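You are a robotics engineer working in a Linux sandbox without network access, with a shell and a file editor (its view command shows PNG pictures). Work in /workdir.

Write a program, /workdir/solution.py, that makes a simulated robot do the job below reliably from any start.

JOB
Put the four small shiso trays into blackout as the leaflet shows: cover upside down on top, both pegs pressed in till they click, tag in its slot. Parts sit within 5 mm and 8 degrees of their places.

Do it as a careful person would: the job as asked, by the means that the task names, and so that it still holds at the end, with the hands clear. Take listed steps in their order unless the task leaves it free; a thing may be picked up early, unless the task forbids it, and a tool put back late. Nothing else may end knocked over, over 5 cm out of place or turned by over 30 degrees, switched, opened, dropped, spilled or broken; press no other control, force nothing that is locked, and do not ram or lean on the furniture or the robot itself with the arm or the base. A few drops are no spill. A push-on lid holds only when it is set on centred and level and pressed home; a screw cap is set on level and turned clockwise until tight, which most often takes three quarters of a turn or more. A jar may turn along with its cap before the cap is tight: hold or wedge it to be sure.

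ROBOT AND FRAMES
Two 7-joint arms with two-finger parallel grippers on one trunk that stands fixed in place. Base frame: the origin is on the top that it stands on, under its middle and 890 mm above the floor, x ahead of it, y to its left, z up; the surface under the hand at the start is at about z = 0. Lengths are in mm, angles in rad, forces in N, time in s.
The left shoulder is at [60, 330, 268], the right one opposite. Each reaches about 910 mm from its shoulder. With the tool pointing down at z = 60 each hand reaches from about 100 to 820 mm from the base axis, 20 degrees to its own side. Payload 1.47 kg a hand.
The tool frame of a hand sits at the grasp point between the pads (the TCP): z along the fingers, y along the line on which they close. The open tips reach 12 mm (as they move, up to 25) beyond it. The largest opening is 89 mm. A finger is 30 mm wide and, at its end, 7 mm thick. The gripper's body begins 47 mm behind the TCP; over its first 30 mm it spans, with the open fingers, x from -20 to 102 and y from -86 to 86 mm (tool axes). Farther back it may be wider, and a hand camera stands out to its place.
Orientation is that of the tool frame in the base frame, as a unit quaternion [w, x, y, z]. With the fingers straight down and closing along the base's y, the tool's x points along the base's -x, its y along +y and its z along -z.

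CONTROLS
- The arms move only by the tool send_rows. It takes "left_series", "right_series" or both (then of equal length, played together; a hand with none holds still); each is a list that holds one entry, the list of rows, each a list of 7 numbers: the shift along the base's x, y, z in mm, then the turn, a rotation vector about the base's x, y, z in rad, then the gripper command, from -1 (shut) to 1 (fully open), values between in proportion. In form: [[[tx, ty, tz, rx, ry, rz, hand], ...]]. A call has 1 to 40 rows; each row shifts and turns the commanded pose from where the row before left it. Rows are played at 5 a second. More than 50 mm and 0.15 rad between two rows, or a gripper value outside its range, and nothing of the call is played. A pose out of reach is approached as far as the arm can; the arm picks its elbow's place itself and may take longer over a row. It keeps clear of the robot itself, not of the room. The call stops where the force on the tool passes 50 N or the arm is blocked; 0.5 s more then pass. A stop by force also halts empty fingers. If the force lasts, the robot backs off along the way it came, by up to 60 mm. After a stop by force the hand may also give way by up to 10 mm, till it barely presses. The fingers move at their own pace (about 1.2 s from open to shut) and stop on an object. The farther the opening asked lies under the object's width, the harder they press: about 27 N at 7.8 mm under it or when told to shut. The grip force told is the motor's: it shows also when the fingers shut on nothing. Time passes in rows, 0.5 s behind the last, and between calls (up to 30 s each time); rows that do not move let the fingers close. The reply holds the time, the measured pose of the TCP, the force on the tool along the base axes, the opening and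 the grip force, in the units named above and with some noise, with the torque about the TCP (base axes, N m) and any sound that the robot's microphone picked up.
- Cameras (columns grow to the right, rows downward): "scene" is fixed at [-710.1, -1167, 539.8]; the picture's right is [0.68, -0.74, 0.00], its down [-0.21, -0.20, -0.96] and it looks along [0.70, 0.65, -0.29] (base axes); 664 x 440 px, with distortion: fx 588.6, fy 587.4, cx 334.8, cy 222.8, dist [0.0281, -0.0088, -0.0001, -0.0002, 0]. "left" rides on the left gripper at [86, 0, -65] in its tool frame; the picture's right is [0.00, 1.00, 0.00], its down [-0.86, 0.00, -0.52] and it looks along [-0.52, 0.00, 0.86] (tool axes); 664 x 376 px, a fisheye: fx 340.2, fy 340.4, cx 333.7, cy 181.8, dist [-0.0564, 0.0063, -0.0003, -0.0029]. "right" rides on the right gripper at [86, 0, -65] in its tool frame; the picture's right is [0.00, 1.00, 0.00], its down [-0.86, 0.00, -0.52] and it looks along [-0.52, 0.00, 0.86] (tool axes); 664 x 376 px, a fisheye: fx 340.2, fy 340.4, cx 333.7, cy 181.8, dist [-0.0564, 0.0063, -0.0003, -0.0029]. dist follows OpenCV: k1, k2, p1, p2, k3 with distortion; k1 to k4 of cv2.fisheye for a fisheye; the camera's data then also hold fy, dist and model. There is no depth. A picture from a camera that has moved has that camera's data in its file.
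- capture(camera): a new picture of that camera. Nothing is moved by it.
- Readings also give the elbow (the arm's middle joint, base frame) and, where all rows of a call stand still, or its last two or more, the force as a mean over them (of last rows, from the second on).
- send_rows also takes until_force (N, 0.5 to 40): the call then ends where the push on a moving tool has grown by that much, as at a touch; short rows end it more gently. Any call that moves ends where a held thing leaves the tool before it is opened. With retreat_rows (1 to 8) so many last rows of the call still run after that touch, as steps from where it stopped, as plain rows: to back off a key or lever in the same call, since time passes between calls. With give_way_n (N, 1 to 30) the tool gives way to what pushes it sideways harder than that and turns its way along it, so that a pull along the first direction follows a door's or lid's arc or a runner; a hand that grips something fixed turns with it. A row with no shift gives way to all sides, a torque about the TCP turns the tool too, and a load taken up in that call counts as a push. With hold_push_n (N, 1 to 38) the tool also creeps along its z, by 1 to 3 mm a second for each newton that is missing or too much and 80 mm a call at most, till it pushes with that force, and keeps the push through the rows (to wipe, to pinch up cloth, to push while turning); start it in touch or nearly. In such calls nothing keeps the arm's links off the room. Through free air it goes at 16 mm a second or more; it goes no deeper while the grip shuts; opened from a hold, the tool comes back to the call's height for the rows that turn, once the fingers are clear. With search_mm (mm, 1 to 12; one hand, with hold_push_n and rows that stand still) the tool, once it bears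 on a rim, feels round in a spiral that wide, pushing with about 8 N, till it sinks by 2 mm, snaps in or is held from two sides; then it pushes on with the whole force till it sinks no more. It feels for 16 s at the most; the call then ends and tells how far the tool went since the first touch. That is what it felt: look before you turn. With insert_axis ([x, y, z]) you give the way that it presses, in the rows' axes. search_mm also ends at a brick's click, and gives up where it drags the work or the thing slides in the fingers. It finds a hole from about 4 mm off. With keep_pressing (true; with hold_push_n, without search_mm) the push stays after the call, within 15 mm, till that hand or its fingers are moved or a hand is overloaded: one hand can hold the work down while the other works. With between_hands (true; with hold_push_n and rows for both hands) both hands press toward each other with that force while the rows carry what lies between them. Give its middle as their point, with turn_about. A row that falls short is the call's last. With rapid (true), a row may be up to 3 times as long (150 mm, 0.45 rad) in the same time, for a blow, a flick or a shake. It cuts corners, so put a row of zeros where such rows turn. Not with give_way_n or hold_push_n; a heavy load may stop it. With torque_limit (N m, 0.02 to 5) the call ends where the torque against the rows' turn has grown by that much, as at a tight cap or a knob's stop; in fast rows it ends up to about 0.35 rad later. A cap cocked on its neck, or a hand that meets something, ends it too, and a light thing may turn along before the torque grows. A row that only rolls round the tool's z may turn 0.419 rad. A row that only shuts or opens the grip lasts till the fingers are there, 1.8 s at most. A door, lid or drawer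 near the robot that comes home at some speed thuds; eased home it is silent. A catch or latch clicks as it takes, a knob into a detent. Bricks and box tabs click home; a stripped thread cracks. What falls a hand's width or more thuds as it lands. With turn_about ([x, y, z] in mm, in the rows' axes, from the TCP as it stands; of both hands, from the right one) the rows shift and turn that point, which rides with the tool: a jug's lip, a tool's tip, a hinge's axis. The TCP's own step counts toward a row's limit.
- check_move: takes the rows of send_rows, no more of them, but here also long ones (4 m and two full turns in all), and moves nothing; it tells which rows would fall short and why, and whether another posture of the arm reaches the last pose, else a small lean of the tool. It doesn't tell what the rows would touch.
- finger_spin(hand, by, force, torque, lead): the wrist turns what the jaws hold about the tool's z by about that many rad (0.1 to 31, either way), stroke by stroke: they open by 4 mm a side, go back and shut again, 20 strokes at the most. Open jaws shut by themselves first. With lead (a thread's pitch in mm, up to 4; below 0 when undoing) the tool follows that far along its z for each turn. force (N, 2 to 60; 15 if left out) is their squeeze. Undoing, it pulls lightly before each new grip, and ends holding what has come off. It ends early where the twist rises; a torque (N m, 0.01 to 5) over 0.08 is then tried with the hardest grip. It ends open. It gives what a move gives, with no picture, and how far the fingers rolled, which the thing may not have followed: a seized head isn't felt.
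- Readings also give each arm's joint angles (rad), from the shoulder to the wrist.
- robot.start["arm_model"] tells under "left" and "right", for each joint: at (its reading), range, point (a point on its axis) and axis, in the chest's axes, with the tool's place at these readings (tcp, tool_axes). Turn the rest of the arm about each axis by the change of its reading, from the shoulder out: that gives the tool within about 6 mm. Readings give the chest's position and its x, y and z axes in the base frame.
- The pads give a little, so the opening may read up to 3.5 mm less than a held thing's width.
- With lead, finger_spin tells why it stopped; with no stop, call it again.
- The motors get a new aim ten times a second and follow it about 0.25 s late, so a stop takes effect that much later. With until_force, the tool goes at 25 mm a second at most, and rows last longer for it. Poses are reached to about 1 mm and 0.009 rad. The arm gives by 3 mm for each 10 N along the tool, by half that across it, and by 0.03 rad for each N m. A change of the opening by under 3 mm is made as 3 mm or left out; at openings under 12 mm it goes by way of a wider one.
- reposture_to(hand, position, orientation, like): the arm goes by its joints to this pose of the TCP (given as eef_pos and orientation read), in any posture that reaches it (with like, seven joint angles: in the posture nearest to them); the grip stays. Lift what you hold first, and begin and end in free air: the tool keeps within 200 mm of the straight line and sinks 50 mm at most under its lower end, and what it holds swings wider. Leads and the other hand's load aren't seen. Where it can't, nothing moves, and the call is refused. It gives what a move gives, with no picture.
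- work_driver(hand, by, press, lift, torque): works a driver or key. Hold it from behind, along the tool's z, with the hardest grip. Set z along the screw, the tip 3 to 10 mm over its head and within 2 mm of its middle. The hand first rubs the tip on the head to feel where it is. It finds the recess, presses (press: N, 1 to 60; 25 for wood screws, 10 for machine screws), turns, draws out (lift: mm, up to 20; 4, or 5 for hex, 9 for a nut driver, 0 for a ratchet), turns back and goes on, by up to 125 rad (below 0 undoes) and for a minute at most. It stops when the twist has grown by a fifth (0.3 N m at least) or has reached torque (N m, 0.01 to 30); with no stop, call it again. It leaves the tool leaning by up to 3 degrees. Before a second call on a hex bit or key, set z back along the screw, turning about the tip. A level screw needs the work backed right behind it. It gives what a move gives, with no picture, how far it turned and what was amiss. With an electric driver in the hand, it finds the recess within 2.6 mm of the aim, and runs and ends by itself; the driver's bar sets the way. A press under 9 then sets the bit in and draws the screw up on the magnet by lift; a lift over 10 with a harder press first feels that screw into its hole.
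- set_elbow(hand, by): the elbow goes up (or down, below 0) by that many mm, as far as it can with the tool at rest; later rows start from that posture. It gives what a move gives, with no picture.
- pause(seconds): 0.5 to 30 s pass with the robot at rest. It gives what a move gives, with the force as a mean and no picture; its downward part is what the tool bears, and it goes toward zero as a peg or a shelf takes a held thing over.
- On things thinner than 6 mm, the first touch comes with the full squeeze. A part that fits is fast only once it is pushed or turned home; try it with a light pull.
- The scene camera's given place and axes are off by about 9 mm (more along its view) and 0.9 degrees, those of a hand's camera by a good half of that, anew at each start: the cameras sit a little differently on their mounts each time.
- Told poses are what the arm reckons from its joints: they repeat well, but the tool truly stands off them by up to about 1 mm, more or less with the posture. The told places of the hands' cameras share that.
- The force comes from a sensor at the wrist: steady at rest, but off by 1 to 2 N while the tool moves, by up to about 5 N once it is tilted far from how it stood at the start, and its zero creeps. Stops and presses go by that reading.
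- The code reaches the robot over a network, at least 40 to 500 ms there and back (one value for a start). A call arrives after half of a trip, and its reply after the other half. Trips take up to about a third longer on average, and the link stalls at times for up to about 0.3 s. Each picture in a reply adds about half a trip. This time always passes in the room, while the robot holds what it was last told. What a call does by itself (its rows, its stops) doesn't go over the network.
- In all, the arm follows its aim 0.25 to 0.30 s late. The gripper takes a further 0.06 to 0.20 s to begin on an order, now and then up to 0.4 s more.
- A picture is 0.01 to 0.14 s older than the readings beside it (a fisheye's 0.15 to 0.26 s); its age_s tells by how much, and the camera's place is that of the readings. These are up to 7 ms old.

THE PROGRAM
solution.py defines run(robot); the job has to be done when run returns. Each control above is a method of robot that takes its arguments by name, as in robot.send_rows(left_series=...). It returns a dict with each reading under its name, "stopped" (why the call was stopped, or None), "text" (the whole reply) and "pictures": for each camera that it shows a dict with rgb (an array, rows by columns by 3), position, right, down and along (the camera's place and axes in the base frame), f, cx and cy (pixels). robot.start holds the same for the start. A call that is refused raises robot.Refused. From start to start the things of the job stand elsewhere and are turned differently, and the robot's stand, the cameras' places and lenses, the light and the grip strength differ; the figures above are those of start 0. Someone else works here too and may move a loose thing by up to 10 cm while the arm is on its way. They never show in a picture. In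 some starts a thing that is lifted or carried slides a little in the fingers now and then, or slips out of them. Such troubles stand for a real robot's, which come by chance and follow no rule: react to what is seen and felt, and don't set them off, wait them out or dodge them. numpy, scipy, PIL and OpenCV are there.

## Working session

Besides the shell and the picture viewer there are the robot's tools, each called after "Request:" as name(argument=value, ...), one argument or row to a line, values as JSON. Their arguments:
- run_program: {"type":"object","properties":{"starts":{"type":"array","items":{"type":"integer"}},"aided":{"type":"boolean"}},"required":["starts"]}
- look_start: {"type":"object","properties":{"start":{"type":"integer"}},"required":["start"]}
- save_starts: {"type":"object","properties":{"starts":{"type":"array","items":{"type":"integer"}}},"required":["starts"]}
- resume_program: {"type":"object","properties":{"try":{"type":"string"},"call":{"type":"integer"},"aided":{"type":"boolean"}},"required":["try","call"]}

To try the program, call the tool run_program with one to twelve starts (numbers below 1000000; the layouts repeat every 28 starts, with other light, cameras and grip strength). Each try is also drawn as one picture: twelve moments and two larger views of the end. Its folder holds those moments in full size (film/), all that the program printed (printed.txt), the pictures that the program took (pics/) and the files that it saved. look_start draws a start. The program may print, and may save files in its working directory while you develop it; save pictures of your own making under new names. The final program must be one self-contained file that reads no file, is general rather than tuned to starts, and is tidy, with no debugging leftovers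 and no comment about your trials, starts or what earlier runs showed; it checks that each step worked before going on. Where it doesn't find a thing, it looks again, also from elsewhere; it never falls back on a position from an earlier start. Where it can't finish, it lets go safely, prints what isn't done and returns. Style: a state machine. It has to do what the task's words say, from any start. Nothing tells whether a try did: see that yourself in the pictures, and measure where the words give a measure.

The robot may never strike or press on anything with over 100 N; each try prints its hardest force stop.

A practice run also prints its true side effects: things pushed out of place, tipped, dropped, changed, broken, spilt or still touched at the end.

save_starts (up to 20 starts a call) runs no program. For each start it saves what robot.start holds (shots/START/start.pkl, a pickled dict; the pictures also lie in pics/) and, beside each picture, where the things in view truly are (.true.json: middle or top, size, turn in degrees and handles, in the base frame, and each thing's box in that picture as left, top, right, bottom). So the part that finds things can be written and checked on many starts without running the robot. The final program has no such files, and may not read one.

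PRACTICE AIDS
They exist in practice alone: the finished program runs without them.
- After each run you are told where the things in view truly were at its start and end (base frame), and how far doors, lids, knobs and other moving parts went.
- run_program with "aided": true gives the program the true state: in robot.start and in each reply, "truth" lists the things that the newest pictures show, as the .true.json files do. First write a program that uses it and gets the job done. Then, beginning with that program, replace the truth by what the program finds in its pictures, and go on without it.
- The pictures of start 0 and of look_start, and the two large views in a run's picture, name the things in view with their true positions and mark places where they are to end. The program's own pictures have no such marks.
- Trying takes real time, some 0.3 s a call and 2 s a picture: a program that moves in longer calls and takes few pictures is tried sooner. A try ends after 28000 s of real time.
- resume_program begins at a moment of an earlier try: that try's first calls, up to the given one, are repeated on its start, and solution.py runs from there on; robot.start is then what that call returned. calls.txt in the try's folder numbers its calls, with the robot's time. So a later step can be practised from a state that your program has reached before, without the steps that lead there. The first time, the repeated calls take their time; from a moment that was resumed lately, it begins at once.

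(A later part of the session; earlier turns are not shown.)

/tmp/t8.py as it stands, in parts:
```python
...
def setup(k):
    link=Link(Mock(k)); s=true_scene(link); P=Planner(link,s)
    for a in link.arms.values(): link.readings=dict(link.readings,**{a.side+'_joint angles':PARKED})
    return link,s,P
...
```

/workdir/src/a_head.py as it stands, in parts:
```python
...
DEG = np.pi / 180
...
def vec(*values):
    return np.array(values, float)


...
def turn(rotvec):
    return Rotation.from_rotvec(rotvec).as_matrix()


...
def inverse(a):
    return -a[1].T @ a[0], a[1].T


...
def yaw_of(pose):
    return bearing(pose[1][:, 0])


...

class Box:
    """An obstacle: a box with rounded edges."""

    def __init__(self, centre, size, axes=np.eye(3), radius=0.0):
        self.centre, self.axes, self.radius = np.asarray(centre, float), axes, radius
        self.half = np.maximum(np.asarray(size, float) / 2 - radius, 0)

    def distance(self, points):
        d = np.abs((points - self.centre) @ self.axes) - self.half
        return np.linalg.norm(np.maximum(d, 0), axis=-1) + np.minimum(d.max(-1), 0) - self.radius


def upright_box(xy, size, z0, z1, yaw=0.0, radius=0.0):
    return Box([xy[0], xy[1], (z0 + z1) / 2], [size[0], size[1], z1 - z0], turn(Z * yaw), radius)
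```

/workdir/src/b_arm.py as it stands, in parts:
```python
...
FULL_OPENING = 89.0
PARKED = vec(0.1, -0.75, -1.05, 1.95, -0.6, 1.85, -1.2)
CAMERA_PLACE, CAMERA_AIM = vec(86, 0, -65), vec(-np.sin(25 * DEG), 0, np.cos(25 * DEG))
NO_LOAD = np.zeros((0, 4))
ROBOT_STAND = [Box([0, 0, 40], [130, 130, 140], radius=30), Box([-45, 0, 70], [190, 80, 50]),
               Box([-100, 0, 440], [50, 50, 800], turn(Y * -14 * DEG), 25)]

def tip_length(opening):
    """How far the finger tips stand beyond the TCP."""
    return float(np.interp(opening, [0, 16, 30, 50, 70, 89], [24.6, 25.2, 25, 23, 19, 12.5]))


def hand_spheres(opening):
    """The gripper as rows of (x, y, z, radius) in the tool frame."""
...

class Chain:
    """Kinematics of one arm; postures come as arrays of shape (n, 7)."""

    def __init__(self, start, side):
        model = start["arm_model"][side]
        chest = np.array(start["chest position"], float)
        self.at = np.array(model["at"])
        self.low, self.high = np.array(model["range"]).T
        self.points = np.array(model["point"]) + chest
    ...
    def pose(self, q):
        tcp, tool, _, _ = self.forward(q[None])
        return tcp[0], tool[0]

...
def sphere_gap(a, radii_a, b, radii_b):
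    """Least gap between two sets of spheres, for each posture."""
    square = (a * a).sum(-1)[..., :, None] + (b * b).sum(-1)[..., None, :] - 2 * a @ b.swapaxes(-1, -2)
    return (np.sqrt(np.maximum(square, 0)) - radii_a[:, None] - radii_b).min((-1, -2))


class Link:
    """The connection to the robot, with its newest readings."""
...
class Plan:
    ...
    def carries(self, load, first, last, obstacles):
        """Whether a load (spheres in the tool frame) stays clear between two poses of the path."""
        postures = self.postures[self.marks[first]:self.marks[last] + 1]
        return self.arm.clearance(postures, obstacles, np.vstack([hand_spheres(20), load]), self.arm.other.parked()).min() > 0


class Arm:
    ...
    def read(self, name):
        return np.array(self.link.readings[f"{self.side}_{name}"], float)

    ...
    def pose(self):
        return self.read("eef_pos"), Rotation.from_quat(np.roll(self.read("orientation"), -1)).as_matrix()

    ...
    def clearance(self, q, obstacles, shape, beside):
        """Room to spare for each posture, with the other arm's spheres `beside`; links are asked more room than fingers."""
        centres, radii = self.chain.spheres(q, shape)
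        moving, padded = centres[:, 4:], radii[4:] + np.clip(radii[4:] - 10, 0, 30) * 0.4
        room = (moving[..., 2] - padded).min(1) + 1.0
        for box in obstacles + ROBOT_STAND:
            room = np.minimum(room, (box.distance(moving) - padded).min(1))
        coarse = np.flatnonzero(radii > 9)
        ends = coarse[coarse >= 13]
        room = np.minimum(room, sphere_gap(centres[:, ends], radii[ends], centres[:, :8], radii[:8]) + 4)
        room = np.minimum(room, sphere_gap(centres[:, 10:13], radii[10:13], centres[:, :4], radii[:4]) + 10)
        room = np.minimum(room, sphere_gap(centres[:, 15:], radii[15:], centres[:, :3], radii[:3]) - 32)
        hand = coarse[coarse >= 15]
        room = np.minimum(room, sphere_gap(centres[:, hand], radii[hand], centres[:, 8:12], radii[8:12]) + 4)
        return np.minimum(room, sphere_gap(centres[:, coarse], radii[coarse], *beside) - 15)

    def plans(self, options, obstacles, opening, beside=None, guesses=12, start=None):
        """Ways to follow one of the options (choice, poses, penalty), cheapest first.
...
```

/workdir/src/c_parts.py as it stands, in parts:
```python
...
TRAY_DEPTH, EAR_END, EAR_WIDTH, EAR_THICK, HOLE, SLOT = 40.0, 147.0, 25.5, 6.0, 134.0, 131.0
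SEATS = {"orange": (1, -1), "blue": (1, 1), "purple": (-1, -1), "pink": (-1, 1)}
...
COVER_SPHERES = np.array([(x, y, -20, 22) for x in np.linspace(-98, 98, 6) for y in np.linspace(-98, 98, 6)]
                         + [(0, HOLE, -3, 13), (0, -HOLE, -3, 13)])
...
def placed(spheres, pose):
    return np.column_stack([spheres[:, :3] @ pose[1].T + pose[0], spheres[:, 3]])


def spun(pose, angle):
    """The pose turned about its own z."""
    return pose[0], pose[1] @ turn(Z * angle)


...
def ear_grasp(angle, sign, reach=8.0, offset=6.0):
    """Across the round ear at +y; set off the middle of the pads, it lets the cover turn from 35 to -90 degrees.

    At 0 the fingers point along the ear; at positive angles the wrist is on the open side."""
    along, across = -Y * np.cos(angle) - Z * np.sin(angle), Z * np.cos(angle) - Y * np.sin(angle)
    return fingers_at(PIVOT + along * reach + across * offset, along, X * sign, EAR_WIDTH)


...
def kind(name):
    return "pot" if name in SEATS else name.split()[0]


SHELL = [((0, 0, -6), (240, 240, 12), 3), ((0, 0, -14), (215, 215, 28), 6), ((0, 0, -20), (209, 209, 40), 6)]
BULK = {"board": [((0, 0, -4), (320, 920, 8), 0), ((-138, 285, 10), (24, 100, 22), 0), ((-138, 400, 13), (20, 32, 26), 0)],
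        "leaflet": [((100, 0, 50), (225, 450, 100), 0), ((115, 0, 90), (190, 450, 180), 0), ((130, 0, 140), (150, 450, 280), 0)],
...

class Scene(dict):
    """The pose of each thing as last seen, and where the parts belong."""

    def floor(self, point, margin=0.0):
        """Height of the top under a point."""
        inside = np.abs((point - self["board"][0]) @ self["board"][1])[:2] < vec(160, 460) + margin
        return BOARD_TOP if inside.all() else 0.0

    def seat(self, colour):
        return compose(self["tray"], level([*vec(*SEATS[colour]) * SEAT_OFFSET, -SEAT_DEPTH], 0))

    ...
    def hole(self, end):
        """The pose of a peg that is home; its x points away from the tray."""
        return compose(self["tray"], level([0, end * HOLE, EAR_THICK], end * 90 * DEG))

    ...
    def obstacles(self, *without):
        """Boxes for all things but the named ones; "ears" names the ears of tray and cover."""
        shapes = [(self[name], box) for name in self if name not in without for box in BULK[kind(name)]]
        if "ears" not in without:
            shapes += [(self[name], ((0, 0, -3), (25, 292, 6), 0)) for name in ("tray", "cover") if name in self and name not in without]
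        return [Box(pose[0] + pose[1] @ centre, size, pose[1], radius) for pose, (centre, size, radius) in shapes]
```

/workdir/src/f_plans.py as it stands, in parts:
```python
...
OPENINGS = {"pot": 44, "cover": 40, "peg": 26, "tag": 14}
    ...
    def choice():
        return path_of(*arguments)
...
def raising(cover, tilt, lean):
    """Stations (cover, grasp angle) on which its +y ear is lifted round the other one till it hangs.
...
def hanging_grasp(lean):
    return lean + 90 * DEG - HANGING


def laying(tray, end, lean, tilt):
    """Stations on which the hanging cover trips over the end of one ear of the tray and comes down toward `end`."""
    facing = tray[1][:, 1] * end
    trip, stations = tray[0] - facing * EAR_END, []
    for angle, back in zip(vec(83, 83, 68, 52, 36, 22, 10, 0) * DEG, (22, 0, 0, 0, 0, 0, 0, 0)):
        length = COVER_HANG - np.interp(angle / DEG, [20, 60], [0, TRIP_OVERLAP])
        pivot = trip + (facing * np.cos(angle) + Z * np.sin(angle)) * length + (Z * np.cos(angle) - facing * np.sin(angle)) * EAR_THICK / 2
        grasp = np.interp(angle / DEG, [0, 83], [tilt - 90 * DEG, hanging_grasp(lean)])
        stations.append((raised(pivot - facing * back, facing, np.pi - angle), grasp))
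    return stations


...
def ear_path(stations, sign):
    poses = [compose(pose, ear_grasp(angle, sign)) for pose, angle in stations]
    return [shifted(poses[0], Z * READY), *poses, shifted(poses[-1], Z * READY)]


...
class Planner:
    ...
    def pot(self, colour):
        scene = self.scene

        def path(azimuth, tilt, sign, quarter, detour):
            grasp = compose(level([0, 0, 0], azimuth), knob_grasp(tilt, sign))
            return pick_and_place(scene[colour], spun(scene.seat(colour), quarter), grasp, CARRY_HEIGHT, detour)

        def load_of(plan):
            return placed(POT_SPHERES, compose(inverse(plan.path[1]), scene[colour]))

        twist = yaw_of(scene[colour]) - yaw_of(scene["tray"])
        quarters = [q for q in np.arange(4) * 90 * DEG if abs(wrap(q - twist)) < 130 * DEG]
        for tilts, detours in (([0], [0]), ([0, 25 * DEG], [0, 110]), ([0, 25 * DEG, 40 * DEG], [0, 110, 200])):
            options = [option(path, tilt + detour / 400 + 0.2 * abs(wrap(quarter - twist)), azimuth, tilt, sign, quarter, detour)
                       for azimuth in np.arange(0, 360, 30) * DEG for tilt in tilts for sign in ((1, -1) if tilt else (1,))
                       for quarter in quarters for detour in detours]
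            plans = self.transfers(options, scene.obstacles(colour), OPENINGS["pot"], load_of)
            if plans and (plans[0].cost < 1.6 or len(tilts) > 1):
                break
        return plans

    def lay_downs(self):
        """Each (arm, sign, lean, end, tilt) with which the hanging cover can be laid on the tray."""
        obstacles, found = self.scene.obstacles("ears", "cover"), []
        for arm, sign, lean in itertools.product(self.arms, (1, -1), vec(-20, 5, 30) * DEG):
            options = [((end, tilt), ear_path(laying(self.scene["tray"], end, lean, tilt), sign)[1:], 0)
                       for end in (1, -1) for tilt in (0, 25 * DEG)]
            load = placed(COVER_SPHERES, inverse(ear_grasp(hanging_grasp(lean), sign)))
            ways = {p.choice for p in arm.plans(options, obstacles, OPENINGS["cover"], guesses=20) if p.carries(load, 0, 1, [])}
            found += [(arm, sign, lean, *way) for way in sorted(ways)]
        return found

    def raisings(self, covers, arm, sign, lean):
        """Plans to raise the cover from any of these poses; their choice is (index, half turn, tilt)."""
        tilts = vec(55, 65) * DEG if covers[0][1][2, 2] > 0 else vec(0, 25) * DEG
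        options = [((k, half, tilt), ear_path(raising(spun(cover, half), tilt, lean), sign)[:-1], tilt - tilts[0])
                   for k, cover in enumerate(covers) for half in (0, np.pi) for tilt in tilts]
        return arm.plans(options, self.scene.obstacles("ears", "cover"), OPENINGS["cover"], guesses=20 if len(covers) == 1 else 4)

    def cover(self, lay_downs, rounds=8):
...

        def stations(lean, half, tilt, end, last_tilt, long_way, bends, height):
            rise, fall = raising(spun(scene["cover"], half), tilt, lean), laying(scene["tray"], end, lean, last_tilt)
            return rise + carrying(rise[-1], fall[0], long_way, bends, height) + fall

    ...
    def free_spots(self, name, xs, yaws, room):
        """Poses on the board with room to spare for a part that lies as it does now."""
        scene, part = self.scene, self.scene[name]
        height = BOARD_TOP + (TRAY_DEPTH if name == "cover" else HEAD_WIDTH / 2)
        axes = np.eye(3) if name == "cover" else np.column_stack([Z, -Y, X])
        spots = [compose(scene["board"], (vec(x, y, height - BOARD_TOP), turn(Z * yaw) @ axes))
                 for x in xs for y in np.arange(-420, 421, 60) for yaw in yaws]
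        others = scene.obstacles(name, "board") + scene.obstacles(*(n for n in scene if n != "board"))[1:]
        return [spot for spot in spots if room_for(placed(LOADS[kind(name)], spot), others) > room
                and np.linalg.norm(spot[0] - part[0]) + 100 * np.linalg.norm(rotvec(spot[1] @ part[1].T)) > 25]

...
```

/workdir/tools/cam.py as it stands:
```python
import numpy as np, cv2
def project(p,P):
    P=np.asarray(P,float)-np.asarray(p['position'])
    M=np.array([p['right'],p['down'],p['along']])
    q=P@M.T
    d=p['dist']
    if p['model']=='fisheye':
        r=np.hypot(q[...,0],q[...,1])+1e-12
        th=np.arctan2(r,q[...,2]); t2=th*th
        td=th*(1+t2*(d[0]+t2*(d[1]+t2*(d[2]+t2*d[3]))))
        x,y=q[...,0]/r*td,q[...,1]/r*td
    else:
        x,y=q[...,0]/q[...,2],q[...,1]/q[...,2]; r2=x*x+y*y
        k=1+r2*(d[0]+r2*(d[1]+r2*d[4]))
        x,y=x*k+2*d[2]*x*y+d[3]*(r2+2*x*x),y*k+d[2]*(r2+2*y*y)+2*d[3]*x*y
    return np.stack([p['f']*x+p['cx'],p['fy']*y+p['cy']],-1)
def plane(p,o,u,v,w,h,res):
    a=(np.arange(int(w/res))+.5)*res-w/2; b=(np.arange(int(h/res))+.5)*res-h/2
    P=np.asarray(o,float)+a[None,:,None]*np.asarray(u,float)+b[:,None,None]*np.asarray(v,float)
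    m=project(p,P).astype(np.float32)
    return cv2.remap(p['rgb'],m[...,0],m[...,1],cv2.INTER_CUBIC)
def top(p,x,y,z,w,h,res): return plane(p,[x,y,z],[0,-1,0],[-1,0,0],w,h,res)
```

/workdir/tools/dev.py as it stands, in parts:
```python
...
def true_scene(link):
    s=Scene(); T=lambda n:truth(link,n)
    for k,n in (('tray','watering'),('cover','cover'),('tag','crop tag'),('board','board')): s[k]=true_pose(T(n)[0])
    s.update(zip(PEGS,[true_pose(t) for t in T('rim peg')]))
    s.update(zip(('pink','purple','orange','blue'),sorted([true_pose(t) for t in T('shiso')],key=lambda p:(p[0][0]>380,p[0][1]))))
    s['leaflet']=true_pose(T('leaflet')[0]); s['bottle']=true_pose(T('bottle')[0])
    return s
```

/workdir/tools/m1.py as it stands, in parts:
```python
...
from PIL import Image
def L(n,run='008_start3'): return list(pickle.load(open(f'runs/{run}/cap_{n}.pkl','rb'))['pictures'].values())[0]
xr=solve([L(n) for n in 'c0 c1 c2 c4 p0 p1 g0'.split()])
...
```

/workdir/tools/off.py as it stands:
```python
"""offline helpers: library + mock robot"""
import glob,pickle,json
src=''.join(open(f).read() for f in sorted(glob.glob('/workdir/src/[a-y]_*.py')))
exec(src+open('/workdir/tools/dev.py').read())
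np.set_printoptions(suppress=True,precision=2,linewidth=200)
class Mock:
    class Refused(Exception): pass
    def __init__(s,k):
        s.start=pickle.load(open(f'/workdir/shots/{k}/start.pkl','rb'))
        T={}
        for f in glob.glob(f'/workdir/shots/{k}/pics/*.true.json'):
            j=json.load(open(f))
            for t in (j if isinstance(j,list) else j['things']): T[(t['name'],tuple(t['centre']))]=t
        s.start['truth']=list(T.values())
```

View /workdir/view/a.png

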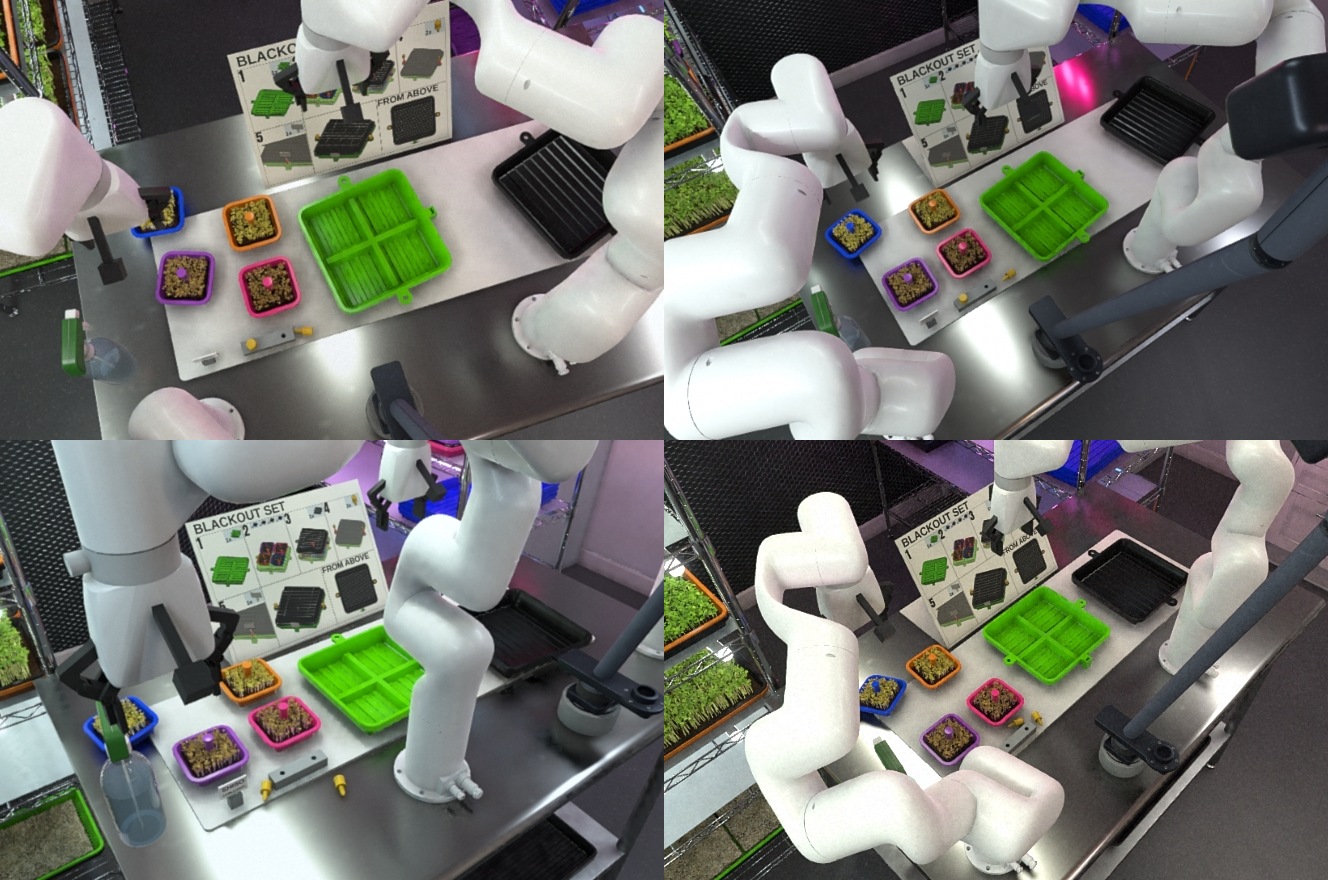

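```bash
cd /workdir && export OMP_NUM_THREADS=1 && cat > /tmp/t9.py <<'E'
exec(open('/workdir/tools/off.py').read()); exec(open('/workdir/tools/cam.py').read())
from PIL import Image
ims=[]
for k in range(28):
    m=Mock(k); link=Link(m); s=true_scene(link); p=m.start['pictures']['scene']; dy=s['bottle'][0][1]-363
    print(k,np.round(np.array(p['position'])-[0,dy,0]),np.round(p['along'],2),dy)
    if k in (4,13,17,27,0,1):
        im=top(p,300,dy-100,0,2600,1600,4.0)
        for y in range(-1200,1201,200): cv2.putText(im,str(y),(int((1300-(y+100))/4)-12,12),0,.35,(255,255,0)); cv2.line(im,(int((1300-(y+100))/4),14),(int((1300-(y+100))/4),400),(255,255,0),1) if y in(600,-1000) else 0
        for x in range(-400,1101,200): cv2.putText(im,str(x),(0,int((800-(x-300))/4)+4),0,.35,(255,255,0))
        ims.append(im)
Image.fromarray(np.vstack([np.hstack(ims[i:i+2]) for i in (0,2,4)])).save('/workdir/view/a.png')
E
python3 /tmp/t9.py
```

```text
0 [ -710. -1167.   540.] [ 0.7   0.65 -0.29] 0.0
1 [ -40. -291. 1196.] [ 0.38  0.16 -0.91] 0.0
2 [ -571. -1698.   653.] [ 0.49  0.82 -0.29] 50.0
3 [-192.  585. 1284.] [ 0.38 -0.42 -0.83] 0.0
4 [ -34.   26. 1145.] [ 0.34 -0.1  -0.94] 100.0
5 [-214.  292.  948.] [ 0.47 -0.31 -0.83] 0.0
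6 [-17. 675. 786.] [ 0.33 -0.67 -0.66] 100.0
7 [ -42. -344. 1219.] [ 0.28  0.2  -0.94] 300.0
8 [ -49. -529. 1153.] [ 0.26  0.27 -0.93] 0.0
9 [-112. -135. 1068.] [ 0.42  0.04 -0.91] 0.0
10 [ -85. -141. 1191.] [ 0.36 -0.01 -0.93] 0.0
11 [-381.  390.  827.] [ 0.64 -0.4  -0.66] 0.0
12 [ -97. -118. 1147.] [ 0.34  0.08 -0.94] 100.0
13 [-178.  276. 1027.] [ 0.42 -0.28 -0.86] 0.0
14 [ 12. 837. 456.] [ 0.41 -0.85 -0.32] 50.0
15 [ -73.  -53. 1138.] [ 0.29  0.02 -0.96] 0.0
16 [-117.  -72. 1130.] [ 0.31 -0.03 -0.95] 50.0
17 [-377.  449.  740.] [ 0.65 -0.46 -0.6 ] 400.0
18 [-105. -185. 1106.] [ 0.4   0.11 -0.91] 100.0
19 [  39.   95. 1108.] [ 0.2  -0.12 -0.97] 400.0
20 [ -77.  -67. 1115.] [ 0.41  0.02 -0.91] 100.0
21 [ 38. 728. 465.] [ 0.39 -0.84 -0.38] 0.0
22 [  39.   16. 1130.] [ 0.18 -0.03 -0.98] 0.0
23 [ -21.   54. 1186.] [ 0.24 -0.04 -0.97] 100.0
24 [  -93. -1066.   695.] [ 0.49  0.65 -0.58] 0.0
25 [-432.  972.  424.] [ 0.55 -0.81 -0.2 ] 400.0
26 [ -46.  -84. 1169.] [ 0.27  0.02 -0.96] 100.0
27 [-269.  588. 1134.] [ 0.45 -0.46 -0.77] 50.0
```

View /workdir/view/a.png

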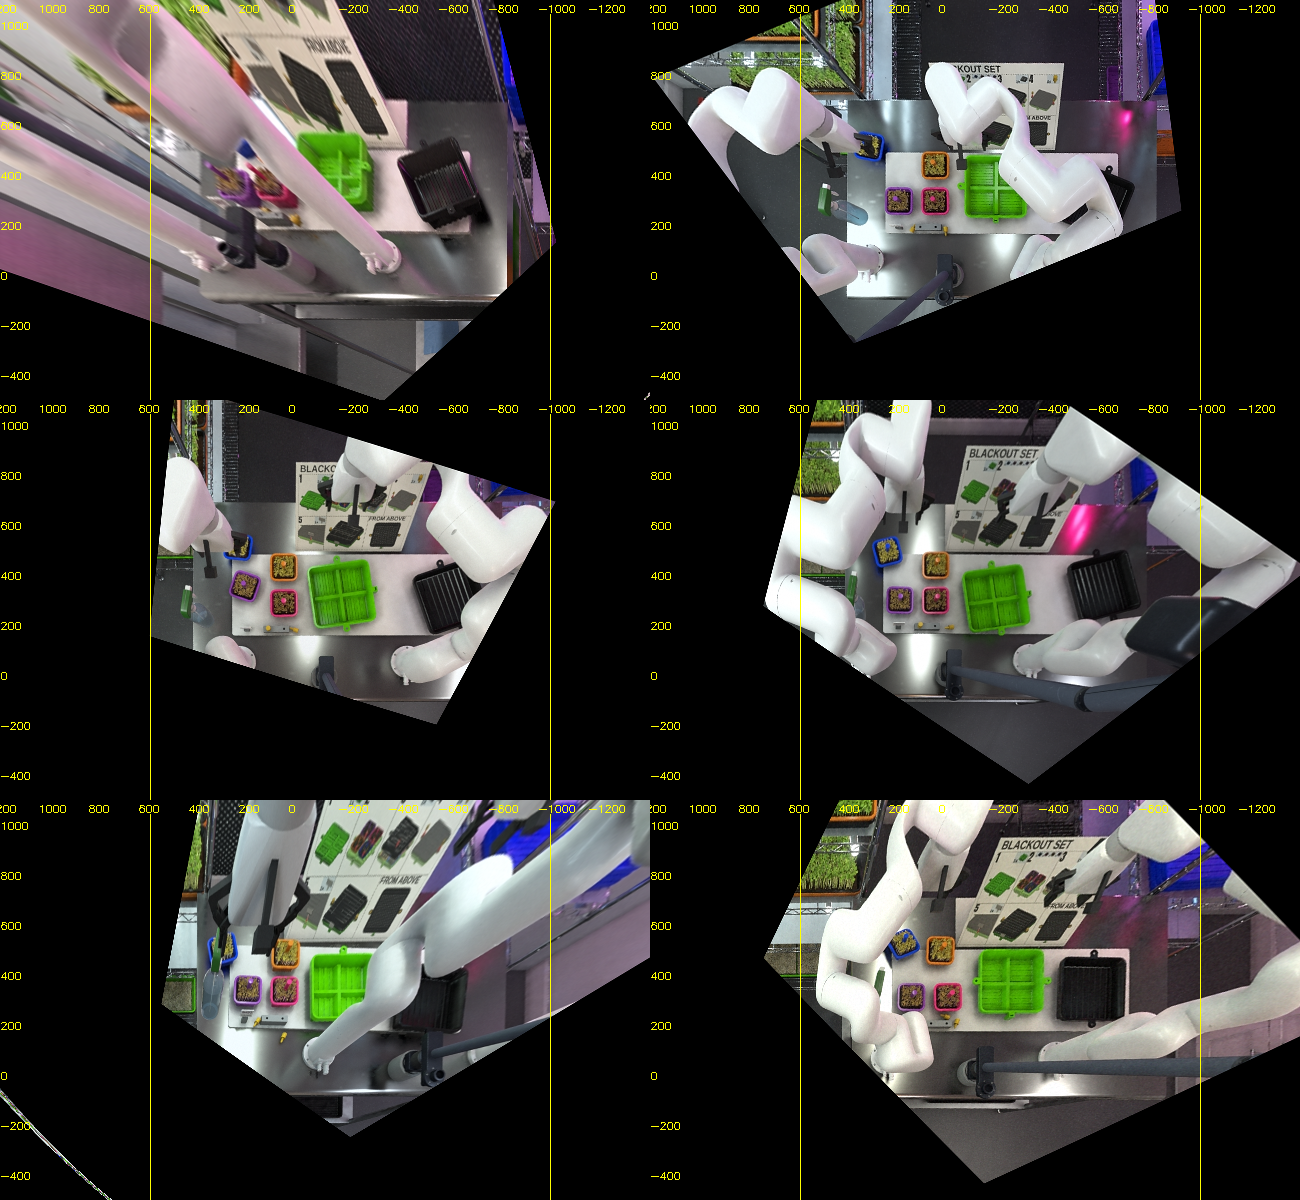

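```bash
cd /workdir && export OMP_NUM_THREADS=1 && cat > /tmp/t9.py <<'E'
exec(open('/workdir/tools/off.py').read()); exec(open('/workdir/tools/cam.py').read())
from PIL import Image
ims=[]
for k in (0,2,24,14,21,25):
    m=Mock(k); link=Link(m); s=true_scene(link); p=m.start['pictures']['scene']; dy=s['bottle'][0][1]-363
    im=p['rgb'].copy()
    for (x,y) in ((700,-830),(700,412),(-90,-830),(-90,412)):
        u=project(p,[[x,y+dy,z] for z in (0,200,400)])
        if (np.abs(u)<2000).all() and (np.array([x,y+dy,0])-p['position'])@np.array(p['along'])>100:
            cv2.polylines(im,[u.astype(np.int32)],False,(255,255,0))
    ims.append(im)
Image.fromarray(np.vstack([np.hstack(ims[i:i+2]) for i in (0,2,4)])).save('/workdir/view/a.png')
E
python3 /tmp/t9.py
```

```text
(no output)
```

View /workdir/view/a.png

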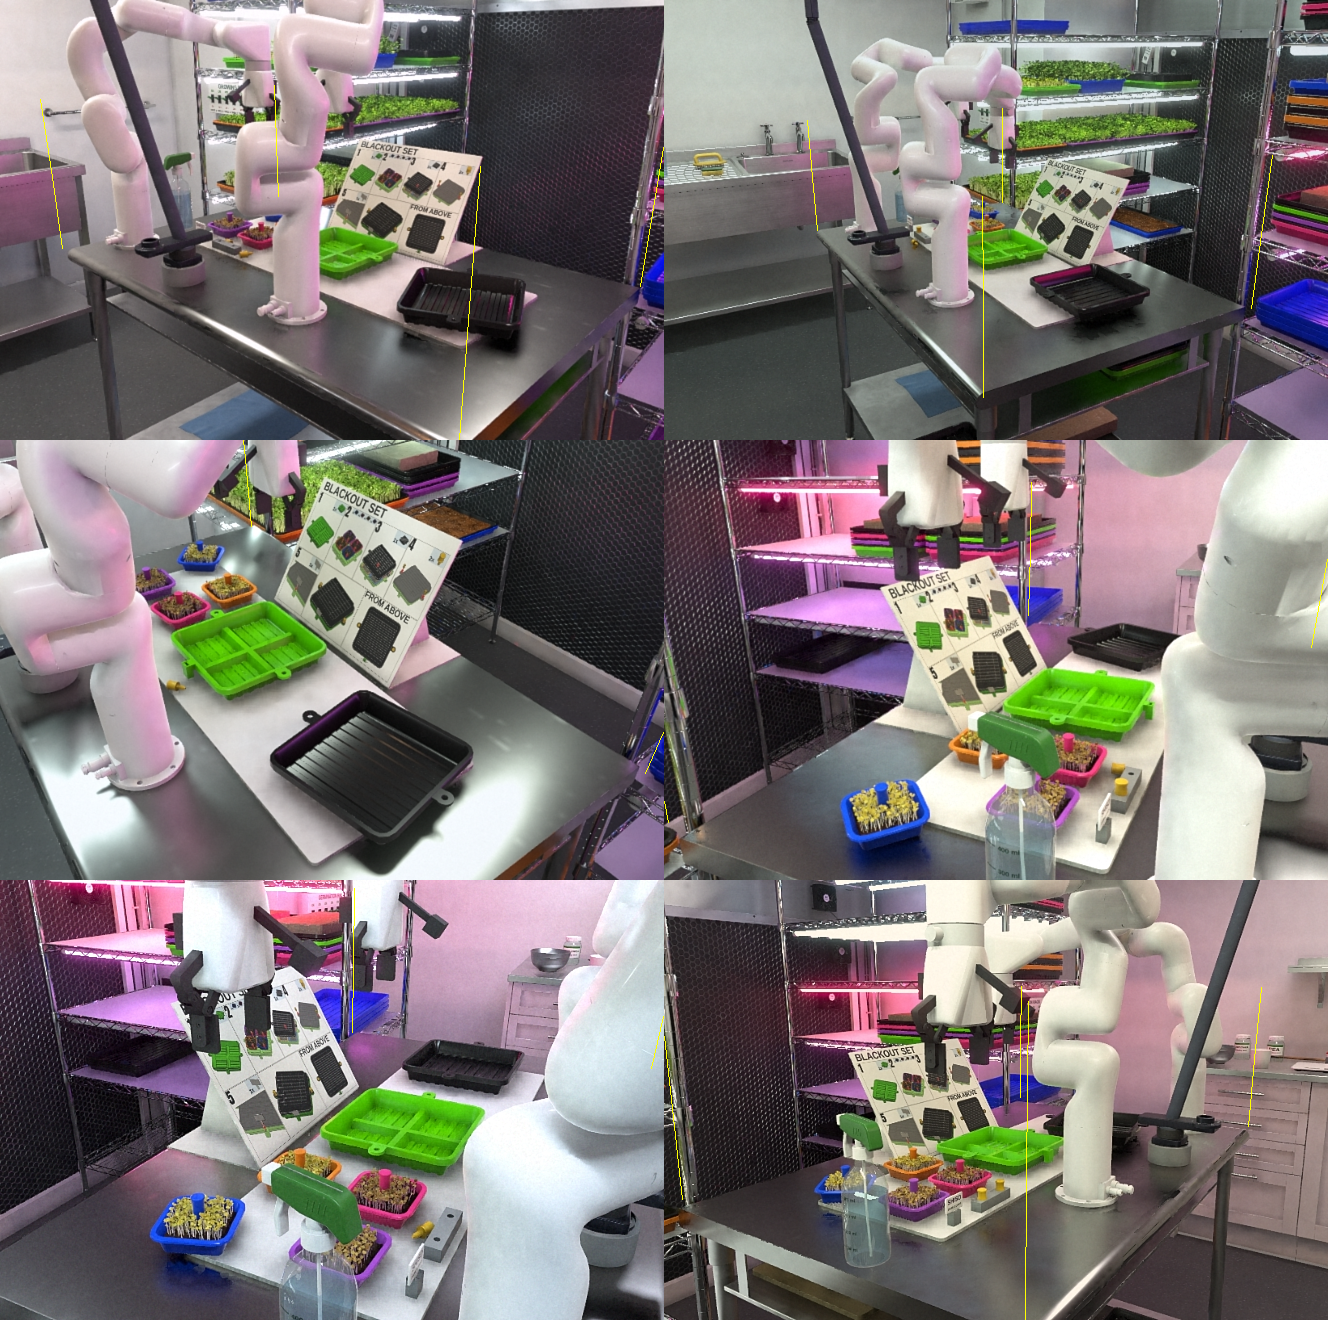

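```bash
cd /workdir && export OMP_NUM_THREADS=1 && python3 - <<'E'
import re
def sub(f,a,b,n=1):
    s=open(f).read(); assert s.count(a)>=1,(f,a); open(f,'w').write(s.replace(a,b) if n==0 else s.replace(a,b,n))
sub('src/b_arm.py','PARKED = vec(0.1, -0.75, -1.05, 1.95, -0.6, 1.85, -1.2)','PARKED = vec(0.6, -0.75, -1.3, 1.7, -0.7, 1.6, -1.2)')
sub('src/b_arm.py','''        room = np.minimum(room, sphere_gap(centres[:, 15:], radii[15:], centres[:, :3], radii[:3]) - 32)
''','''        margins = np.where(np.arange(len(shape)) < HAND_COUNT, 32, 10)
        room = np.minimum(room, sphere_gap(centres[:, 15:], radii[15:] + margins, centres[:, :3], radii[:3]))
''')
sub('src/b_arm.py','''class Chain:''','''HAND_COUNT = len(hand_spheres(0))


class Chain:''')
sub('src/c_parts.py','''BULK = {"board": [((0, 0, -4), (320, 920, 8), 0), ((-138, 285, 10), (24, 100, 22), 0), ((-138, 400, 13), (20, 32, 26), 0)],''',
'''SHELVES = [((620, y, 500), (500, 700, 1400), 0) for y in (-900, 900)]
BULK = {"board": [((0, 0, -4), (320, 920, 8), 0), ((-138, 285, 10), (24, 100, 22), 0), ((-138, 400, 13), (20, 32, 26), 0), *SHELVES],''')
sub('src/f_plans.py','(([0], [0]), ([0, 25 * DEG], [0, 110]), ([0, 25 * DEG, 40 * DEG], [0, 110, 200]))','(([0], [0, -80]), ([0, 25 * DEG], [0, 110]), ([0, 25 * DEG, 40 * DEG], [-150, 0, 200]))')
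sub('src/f_plans.py','tilt + detour / 400','tilt + abs(detour) / 400')
sub('src/f_plans.py','''def laying(tray, end, lean, tilt):
    """Stations on which the hanging cover trips over the end of one ear of the tray and comes down toward `end`."""
    facing = tray[1][:, 1] * end
    trip, stations = tray[0] - facing * EAR_END, []
''','''def laying(tray, lean, end, tilt, skew):
    """Stations on which the hanging cover trips over the end of one ear of the tray and comes down toward `end`.

    With `skew` it comes down turned about that ear's hole."""
    facing = turn(Z * skew) @ tray[1][:, 1] * end
    trip, stations = tray[0] - tray[1][:, 1] * end * HOLE - facing * (EAR_END - HOLE), []
''')
sub('src/f_plans.py','''        """Each (arm, sign, lean, end, tilt) with which the hanging cover can be laid on the tray."""
        obstacles, found = self.scene.obstacles("ears", "cover"), []
        for arm, sign, lean in itertools.product(self.arms, (1, -1), vec(-20, 5, 30) * DEG):
            options = [((end, tilt), ear_path(laying(self.scene["tray"], end, lean, tilt), sign)[1:], 0)
                       for end in (1, -1) for tilt in (0, 25 * DEG)]
            load = placed(COVER_SPHERES, inverse(ear_grasp(hanging_grasp(lean), sign)))
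            ways = {p.choice for p in arm.plans(options, obstacles, OPENINGS["cover"], guesses=20) if p.carries(load, 0, 1, [])}
            found += [(arm, sign, lean, *way) for way in sorted(ways)]
        return found
''','''        """Each (arm, sign, lean, end, tilt, skew) with which the hanging cover can be laid on the tray."""
        obstacles, found = self.scene.obstacles("ears", "cover"), []
        for skews in ([0], [-5 * DEG, 5 * DEG], [-10 * DEG, 10 * DEG]):
            for arm, sign, lean in itertools.product(self.arms, (1, -1), vec(-20, 5, 30) * DEG):
                options = [(way, ear_path(laying(self.scene["tray"], lean, *way), sign)[1:], 0)
                           for way in itertools.product((1, -1), (0, 25 * DEG), skews)]
                load = placed(COVER_SPHERES, inverse(ear_grasp(hanging_grasp(lean), sign)))
                ways = {p.choice for p in arm.plans(options, obstacles, OPENINGS["cover"], guesses=20) if p.carries(load, 0, 1, [])}
                found += [(arm, sign, lean, *way) for way in sorted(ways)]
            if found:
                break
        return found
''')
sub('src/f_plans.py','''        def stations(lean, half, tilt, end, last_tilt, long_way, bends, height):
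            rise, fall = raising(spun(scene["cover"], half), tilt, lean), laying(scene["tray"], end, lean, last_tilt)''','''        def stations(lean, half, tilt, end, last_tilt, skew, long_way, bends, height):
            rise, fall = raising(spun(scene["cover"], half), tilt, lean), laying(scene["tray"], lean, end, last_tilt, skew)''')
E
cat > /tmp/par.sh <<'E'
#!/bin/bash
# par.sh script args... : runs over 28 layouts on two cpus
export OMP_NUM_THREADS=1
timeout 560 python3 "$@" $(seq 0 2 27) > /tmp/o1.txt 2>&1 &
timeout 560 python3 "$@" $(seq 1 2 27) > /tmp/o2.txt 2>&1
wait
E
chmod +x /tmp/par.sh; /tmp/par.sh /tmp/t5.py pc; cat /tmp/o1.txt /tmp/o2.txt | sort -n
```

```text
0 l0.3 l0.6 r0.4 r0.4 lay lr29 cover r1.7 t 10
1 l0.3 l0.6 r0.4 r0.4 lay lr32 cover r2.3 t 8
2 l0.3 l0.4 l0.6 r0.4 lay lr38 cover r3.9 t 16
3 l0.3 l0.6 r0.6 r0.4 lay lr32 cover r2.0 t 9
4 l0.4 l0.6 l0.6 r0.3 lay lr24 cover NONE shift NONE t 38
5 r0.8 l0.7 l1.2 l0.4 lay lr28 cover r2.1 t 8
6 NONE l0.5 r1.0 l0.6 lay lr17 cover r2.9 t 17
7 l0.4 l1.1 l0.7 l0.8 lay lr12 cover r2.1 t 7
8 l0.3 l0.7 r0.5 r0.4 lay lr28 cover NONE shift r1.8 [ 425.03 -601.38   59.06] (5, 0, 3.141592653589793, 1, 170) t 13
9 l0.3 l0.8 r0.4 r0.4 lay lr32 cover r2.8 t 9
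10 l0.3 l0.6 r0.4 r0.4 lay lr30 cover r2.5 t 8
11 l0.3 l0.6 r0.4 r0.4 lay lr30 cover r2.8 t 7
12 l0.3 l0.4 r1.0 l0.5 lay lr15 cover r4.4 t 9
13 l0.6 l0.7 l0.9 l0.3 lay l2 cover NONE shift r3.0 [492.5  160.    59.06] (44, 0, 3.141592653589793, 1, 235) t 6
14 l0.3 l0.6 r0.7 r0.3 lay lr38 cover NONE shift r2.1 [ 257.77 -607.23   59.06] (38, 3.141592653589793, 0, 1, 170) t 13
15 l0.3 l0.5 r0.5 r0.4 lay lr30 cover r1.8 t 9
16 l0.5 l0.4 l1.3 l0.4 lay lr37 cover r1.6 t 9
17 l1.0 l0.5 l1.0 l0.9 lay 0 cover NONE shift NONE t 6
18 l0.3 l0.5 r1.1 l0.6 lay lr20 cover r3.8 t 8
19 l1.4 l0.8 l0.4 l1.1 lay lr27 cover l2.9 t 5
20 l0.3 l0.6 l1.4 r0.4 lay lr38 cover r1.7 t 8
21 l0.3 l0.6 r0.4 r0.4 lay lr32 cover r2.1 t 9
22 l0.3 l0.6 r0.7 r0.4 lay lr30 cover r2.5 t 8
23 l0.3 l0.4 r1.0 r0.3 lay lr38 cover r2.2 t 8
24 l0.3 l0.7 r0.5 r0.4 lay lr32 cover r2.6 t 8
25 l1.4 l0.8 l0.4 l1.0 lay lr27 cover l2.2 t 5
26 l0.3 l0.4 r0.9 l0.4 lay lr17 cover r4.1 t 7
27 l0.5 l0.4 r0.6 r0.4 lay lr38 cover NONE shift r1.8 [ 305.   -587.5    59.06] (16, 3.141592653589793, 3.141592653589793, 1, 170) t 12
```

```bash
cd /workdir && export OMP_NUM_THREADS=1 && cat > /tmp/t9.py <<'E'
__name__='x'
exec(open('/tmp/t8.py').read())
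for k in map(int,sys.argv[1:]):
    link,s,P=setup(k)
    for c in SEATS: s[c]=s.seat(c)
    print('==',k,s['tray'][0],yaw_of(s['tray'])/DEG)
    ld=P.lay_downs()
    for w in ld: print('  lay',w[0].side,w[1],round(w[2]/DEG),w[3],round(w[4]/DEG))
    for a in P.arms:
      for sign in (1,-1):
        for lean in (-20,5,30):
            r=P.raisings([s['cover']],a,sign,lean*DEG)
            if r: print('  rise',a.side,sign,lean,{(round(p.choice[1]),round(p.choice[2]/DEG)):round(p.cost,1) for p in r[::-1]})
    spots=P.free_spots('cover',(-20,30),np.arange(0,180,22.5)*DEG,12)
    print(len(spots),sorted({(round(p[0][0]),round(p[0][1])) for p in spots}))
E
python3 /tmp/t9.py 4 13| sed 's/np.float64//g'
```

```text
== 4 [316.75 -66.09  48.  ] -82.0
  lay left 1 -20 -1 0
  lay left 1 -20 -1 25
  lay left 1 5 -1 0
  lay left 1 5 -1 25
  lay left 1 30 -1 0
  lay left 1 30 -1 25
  lay left -1 -20 -1 0
  lay left -1 -20 -1 25
  lay left -1 5 -1 0
  lay left -1 5 -1 25
  lay left -1 30 -1 0
  lay left -1 30 -1 25
  lay right 1 -20 -1 0
  lay right 1 -20 -1 25
  lay right 1 5 -1 0
  lay right 1 5 -1 25
  lay right 1 30 -1 0
  lay right 1 30 -1 25
  lay right -1 -20 -1 0
  lay right -1 -20 -1 25
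  lay right -1 5 -1 0
  lay right -1 5 -1 25
  lay right -1 30 -1 0
  lay right -1 30 -1 25
  rise right 1 -20 {(0, 55): (1.5)}
  rise right 1 5 {(0, 55): (1.7)}
  rise right 1 30 {(0, 55): (1.8)}
  rise right -1 -20 {(0, 55): (1.4), (0, 65): (2.1)}
  rise right -1 5 {(0, 55): (1.4), (0, 65): (2.0)}
  rise right -1 30 {(0, 55): (1.6), (0, 65): (3.0)}
46 [(305, -520), (305, -460), (305, -400), (305, -340), (355, -520), (355, -460), (355, -400), (355, 260)]
== 13 [ 290.59 -180.11   48.  ] -81.0
  lay left 1 5 -1 0
  lay left 1 30 -1 0
  rise right 1 -20 {(3, 55): (1.0), (0, 55): (1.9)}
  rise right 1 5 {(3, 55): (1.0), (0, 55): (1.7)}
  rise right 1 30 {(3, 55): (1.1), (0, 55): (2.2)}
  rise right -1 -20 {(3, 65): (1.4), (3, 55): (0.7), (0, 55): (2.9)}
  rise right -1 5 {(3, 65): (1.1), (3, 55): (0.7)}
  rise right -1 30 {(3, 55): (1.0), (0, 55): (2.1), (3, 65): (1.5)}
45 [(305, -620), (305, -560), (305, -500), (355, -620), (355, -560), (355, -500), (355, 160)]
```

```bash
cd /workdir && export OMP_NUM_THREADS=1 && cat > /tmp/sub.py <<'E'
def sub(f,a,b,n=1):
    f='/workdir/src/'+f if '/' not in f else f
    s=open(f).read(); assert s.count(a)>=1,(f,a); open(f,'w').write(s.replace(a,b) if n==0 else s.replace(a,b,n))
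def cut(f,a,b,new):
    """replace from start of a up to start of b"""
    f='/workdir/src/'+f if '/' not in f else f
    s=open(f).read(); i=s.index(a); j=s.index(b,i) if b else len(s); open(f,'w').write(s[:i]+new+s[j:])
E
python3 - <<'E'
exec(open('/tmp/sub.py').read())
cut('a_head.py','class Box:',None,'''class Box:
    """An obstacle: a box with rounded edges."""

    def __init__(self, centre, size, radius=0.0, axes=np.eye(3)):
        self.centre, self.size, self.radius, self.axes = vec(*centre), vec(*size), radius, axes
        self.half = np.maximum(self.size / 2 - radius, 0)

    def placed(self, pose):
        return Box(pose[0] + pose[1] @ self.centre, self.size, self.radius, pose[1] @ self.axes)

    def distance(self, points):
        d = np.abs((points - self.centre) @ self.axes) - self.half
        return np.linalg.norm(np.maximum(d, 0), axis=-1) + np.minimum(d.max(-1), 0) - self.radius
''')
cut('b_arm.py','ROBOT_STAND =','def tip_length','''ROBOT_STAND = [Box((0, 0, 40), (130, 130, 140), 30), Box((-45, 0, 70), (190, 80, 50)),
               Box((-100, 0, 440), (50, 50, 800), 25, turn(Y * -14 * DEG))]


''')
cut('c_parts.py','SHELL = ','class Scene','''LEAFLET_LEAN = turn(Y * 20 * DEG)
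SHELL = [Box((0, 0, -6), (240, 240, 12), 3), Box((0, 0, -14), (215, 215, 28), 6), Box((0, 0, -20), (209, 209, 40), 6)]
EARS = Box((0, 0, -3), (25, 292, 6))
BOARD = Box((0, 0, -4), (320, 920, 8))
SHELVES = [Box((620, y, 500), (500, 700, 1400)) for y in (-900, 900)]
BULK = {"board": [BOARD, Box((-138, 285, 10), (24, 100, 22)), Box((-138, 400, 13), (20, 32, 26)), *SHELVES],
        "leaflet": [Box(LEAFLET_LEAN @ vec(55, 0, 145), (120, 440, 300), 0, LEAFLET_LEAN)],
        "bottle": [Box((0, 0, 100), (104, 104, 280), 40)],
        "tray": SHELL, "cover": SHELL,
        "pot": [Box((0, 0, 22), (107, 107, 44), 8), Box((0, 0, 50), (18, 18, 26), 4)],
        "peg": [Box((0, 0, 9), (18, 18, 18), 5), Box((0, 0, -9), (8, 8, 18), 3)],
        "tag": [Box((0, 0, 36), (4, 46, 28))]}


''')
cut('c_parts.py','        shapes = [(self[name], box)',None,'''        ears = [] if "ears" in without else [EARS]
        return [box.placed(self[name]) for name in self if name not in without
                for box in BULK[kind(name)] + (ears if name in ("tray", "cover") else [])]
''')
sub('f_plans.py','''        others = scene.obstacles(name, "board") + scene.obstacles(*(n for n in scene if n != "board"))[1:]''','''        others = scene.obstacles(name, "board") + [box.placed(scene["board"]) for box in BULK["board"] if box is not BOARD]''')
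E
/tmp/par.sh /tmp/t5.py pc; cat /tmp/o1.txt /tmp/o2.txt | sort -n
```

```text
0 l0.3 l0.6 r0.4 r0.4 lay lr29 cover r1.7 t 8
1 l0.3 l0.6 r0.4 r0.4 lay lr32 cover r2.3 t 7
2 l0.3 l0.4 l0.6 r0.4 lay lr38 cover r3.9 t 15
3 l0.3 l0.6 r0.6 r0.4 lay lr32 cover r2.0 t 8
4 l0.4 l0.4 l0.6 r0.3 lay lr30 cover r2.9 t 8
5 r0.7 l0.5 l1.2 l0.4 lay lr28 cover r2.1 t 8
6 l0.4 l0.5 r1.1 l0.6 lay lr23 cover r2.4 t 6
7 l0.4 l1.1 l0.7 l0.8 lay lr12 cover r2.1 t 7
8 l0.3 l0.7 r0.5 r0.4 lay lr28 cover NONE shift r1.8 [ 170.97 -646.62   59.06] (13, 0, 0, 1, 170) t 12
9 l0.3 l0.6 r0.4 r0.4 lay lr32 cover r2.6 t 8
10 l0.3 l0.6 r0.4 r0.4 lay lr30 cover r2.5 t 8
11 l0.3 l0.6 r0.4 r0.4 lay lr30 cover r2.8 t 8
12 l0.3 l0.4 r1.0 l0.5 lay lr15 cover r4.3 t 8
13 l0.6 l0.7 l0.9 l0.3 lay l2 cover NONE shift r2.2 [492.5  160.    59.06] (49, 0, 3.141592653589793, 1, 235) t 6
14 l0.3 l0.6 r0.7 r0.3 lay lr38 cover NONE shift r1.9 [ 257.77 -667.23   59.06] (30, 3.141592653589793, 0, 1, 170) t 11
15 l0.3 l0.5 r0.5 r0.4 lay lr30 cover r1.8 t 8
16 l0.5 l0.4 l1.3 l0.4 lay lr37 cover r1.6 t 9
17 l1.0 l0.5 l1.0 l0.9 lay 0 cover NONE shift NONE t 6
18 l0.3 l0.5 r1.1 l0.6 lay lr20 cover r3.6 t 9
19 l1.4 l0.8 l0.4 l1.1 lay lr27 cover l2.8 t 5
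20 l0.3 l0.3 l1.4 r0.4 lay lr38 cover r1.7 t 9
21 l0.3 l0.6 r0.4 r0.4 lay lr32 cover r2.1 t 8
22 l0.3 l0.6 r0.7 r0.4 lay lr30 cover r2.5 t 8
23 l0.3 l0.4 r1.0 r0.3 lay lr38 cover r2.2 t 8
24 l0.3 l0.7 r0.5 r0.4 lay lr32 cover r2.6 t 8
25 l1.4 l0.8 l0.4 l1.0 lay lr27 cover l2.2 t 6
26 l0.3 l0.4 r0.9 l0.4 lay lr23 cover r4.1 t 11
27 l0.3 l0.4 r0.6 r0.4 lay lr38 cover r2.9 t 10
```

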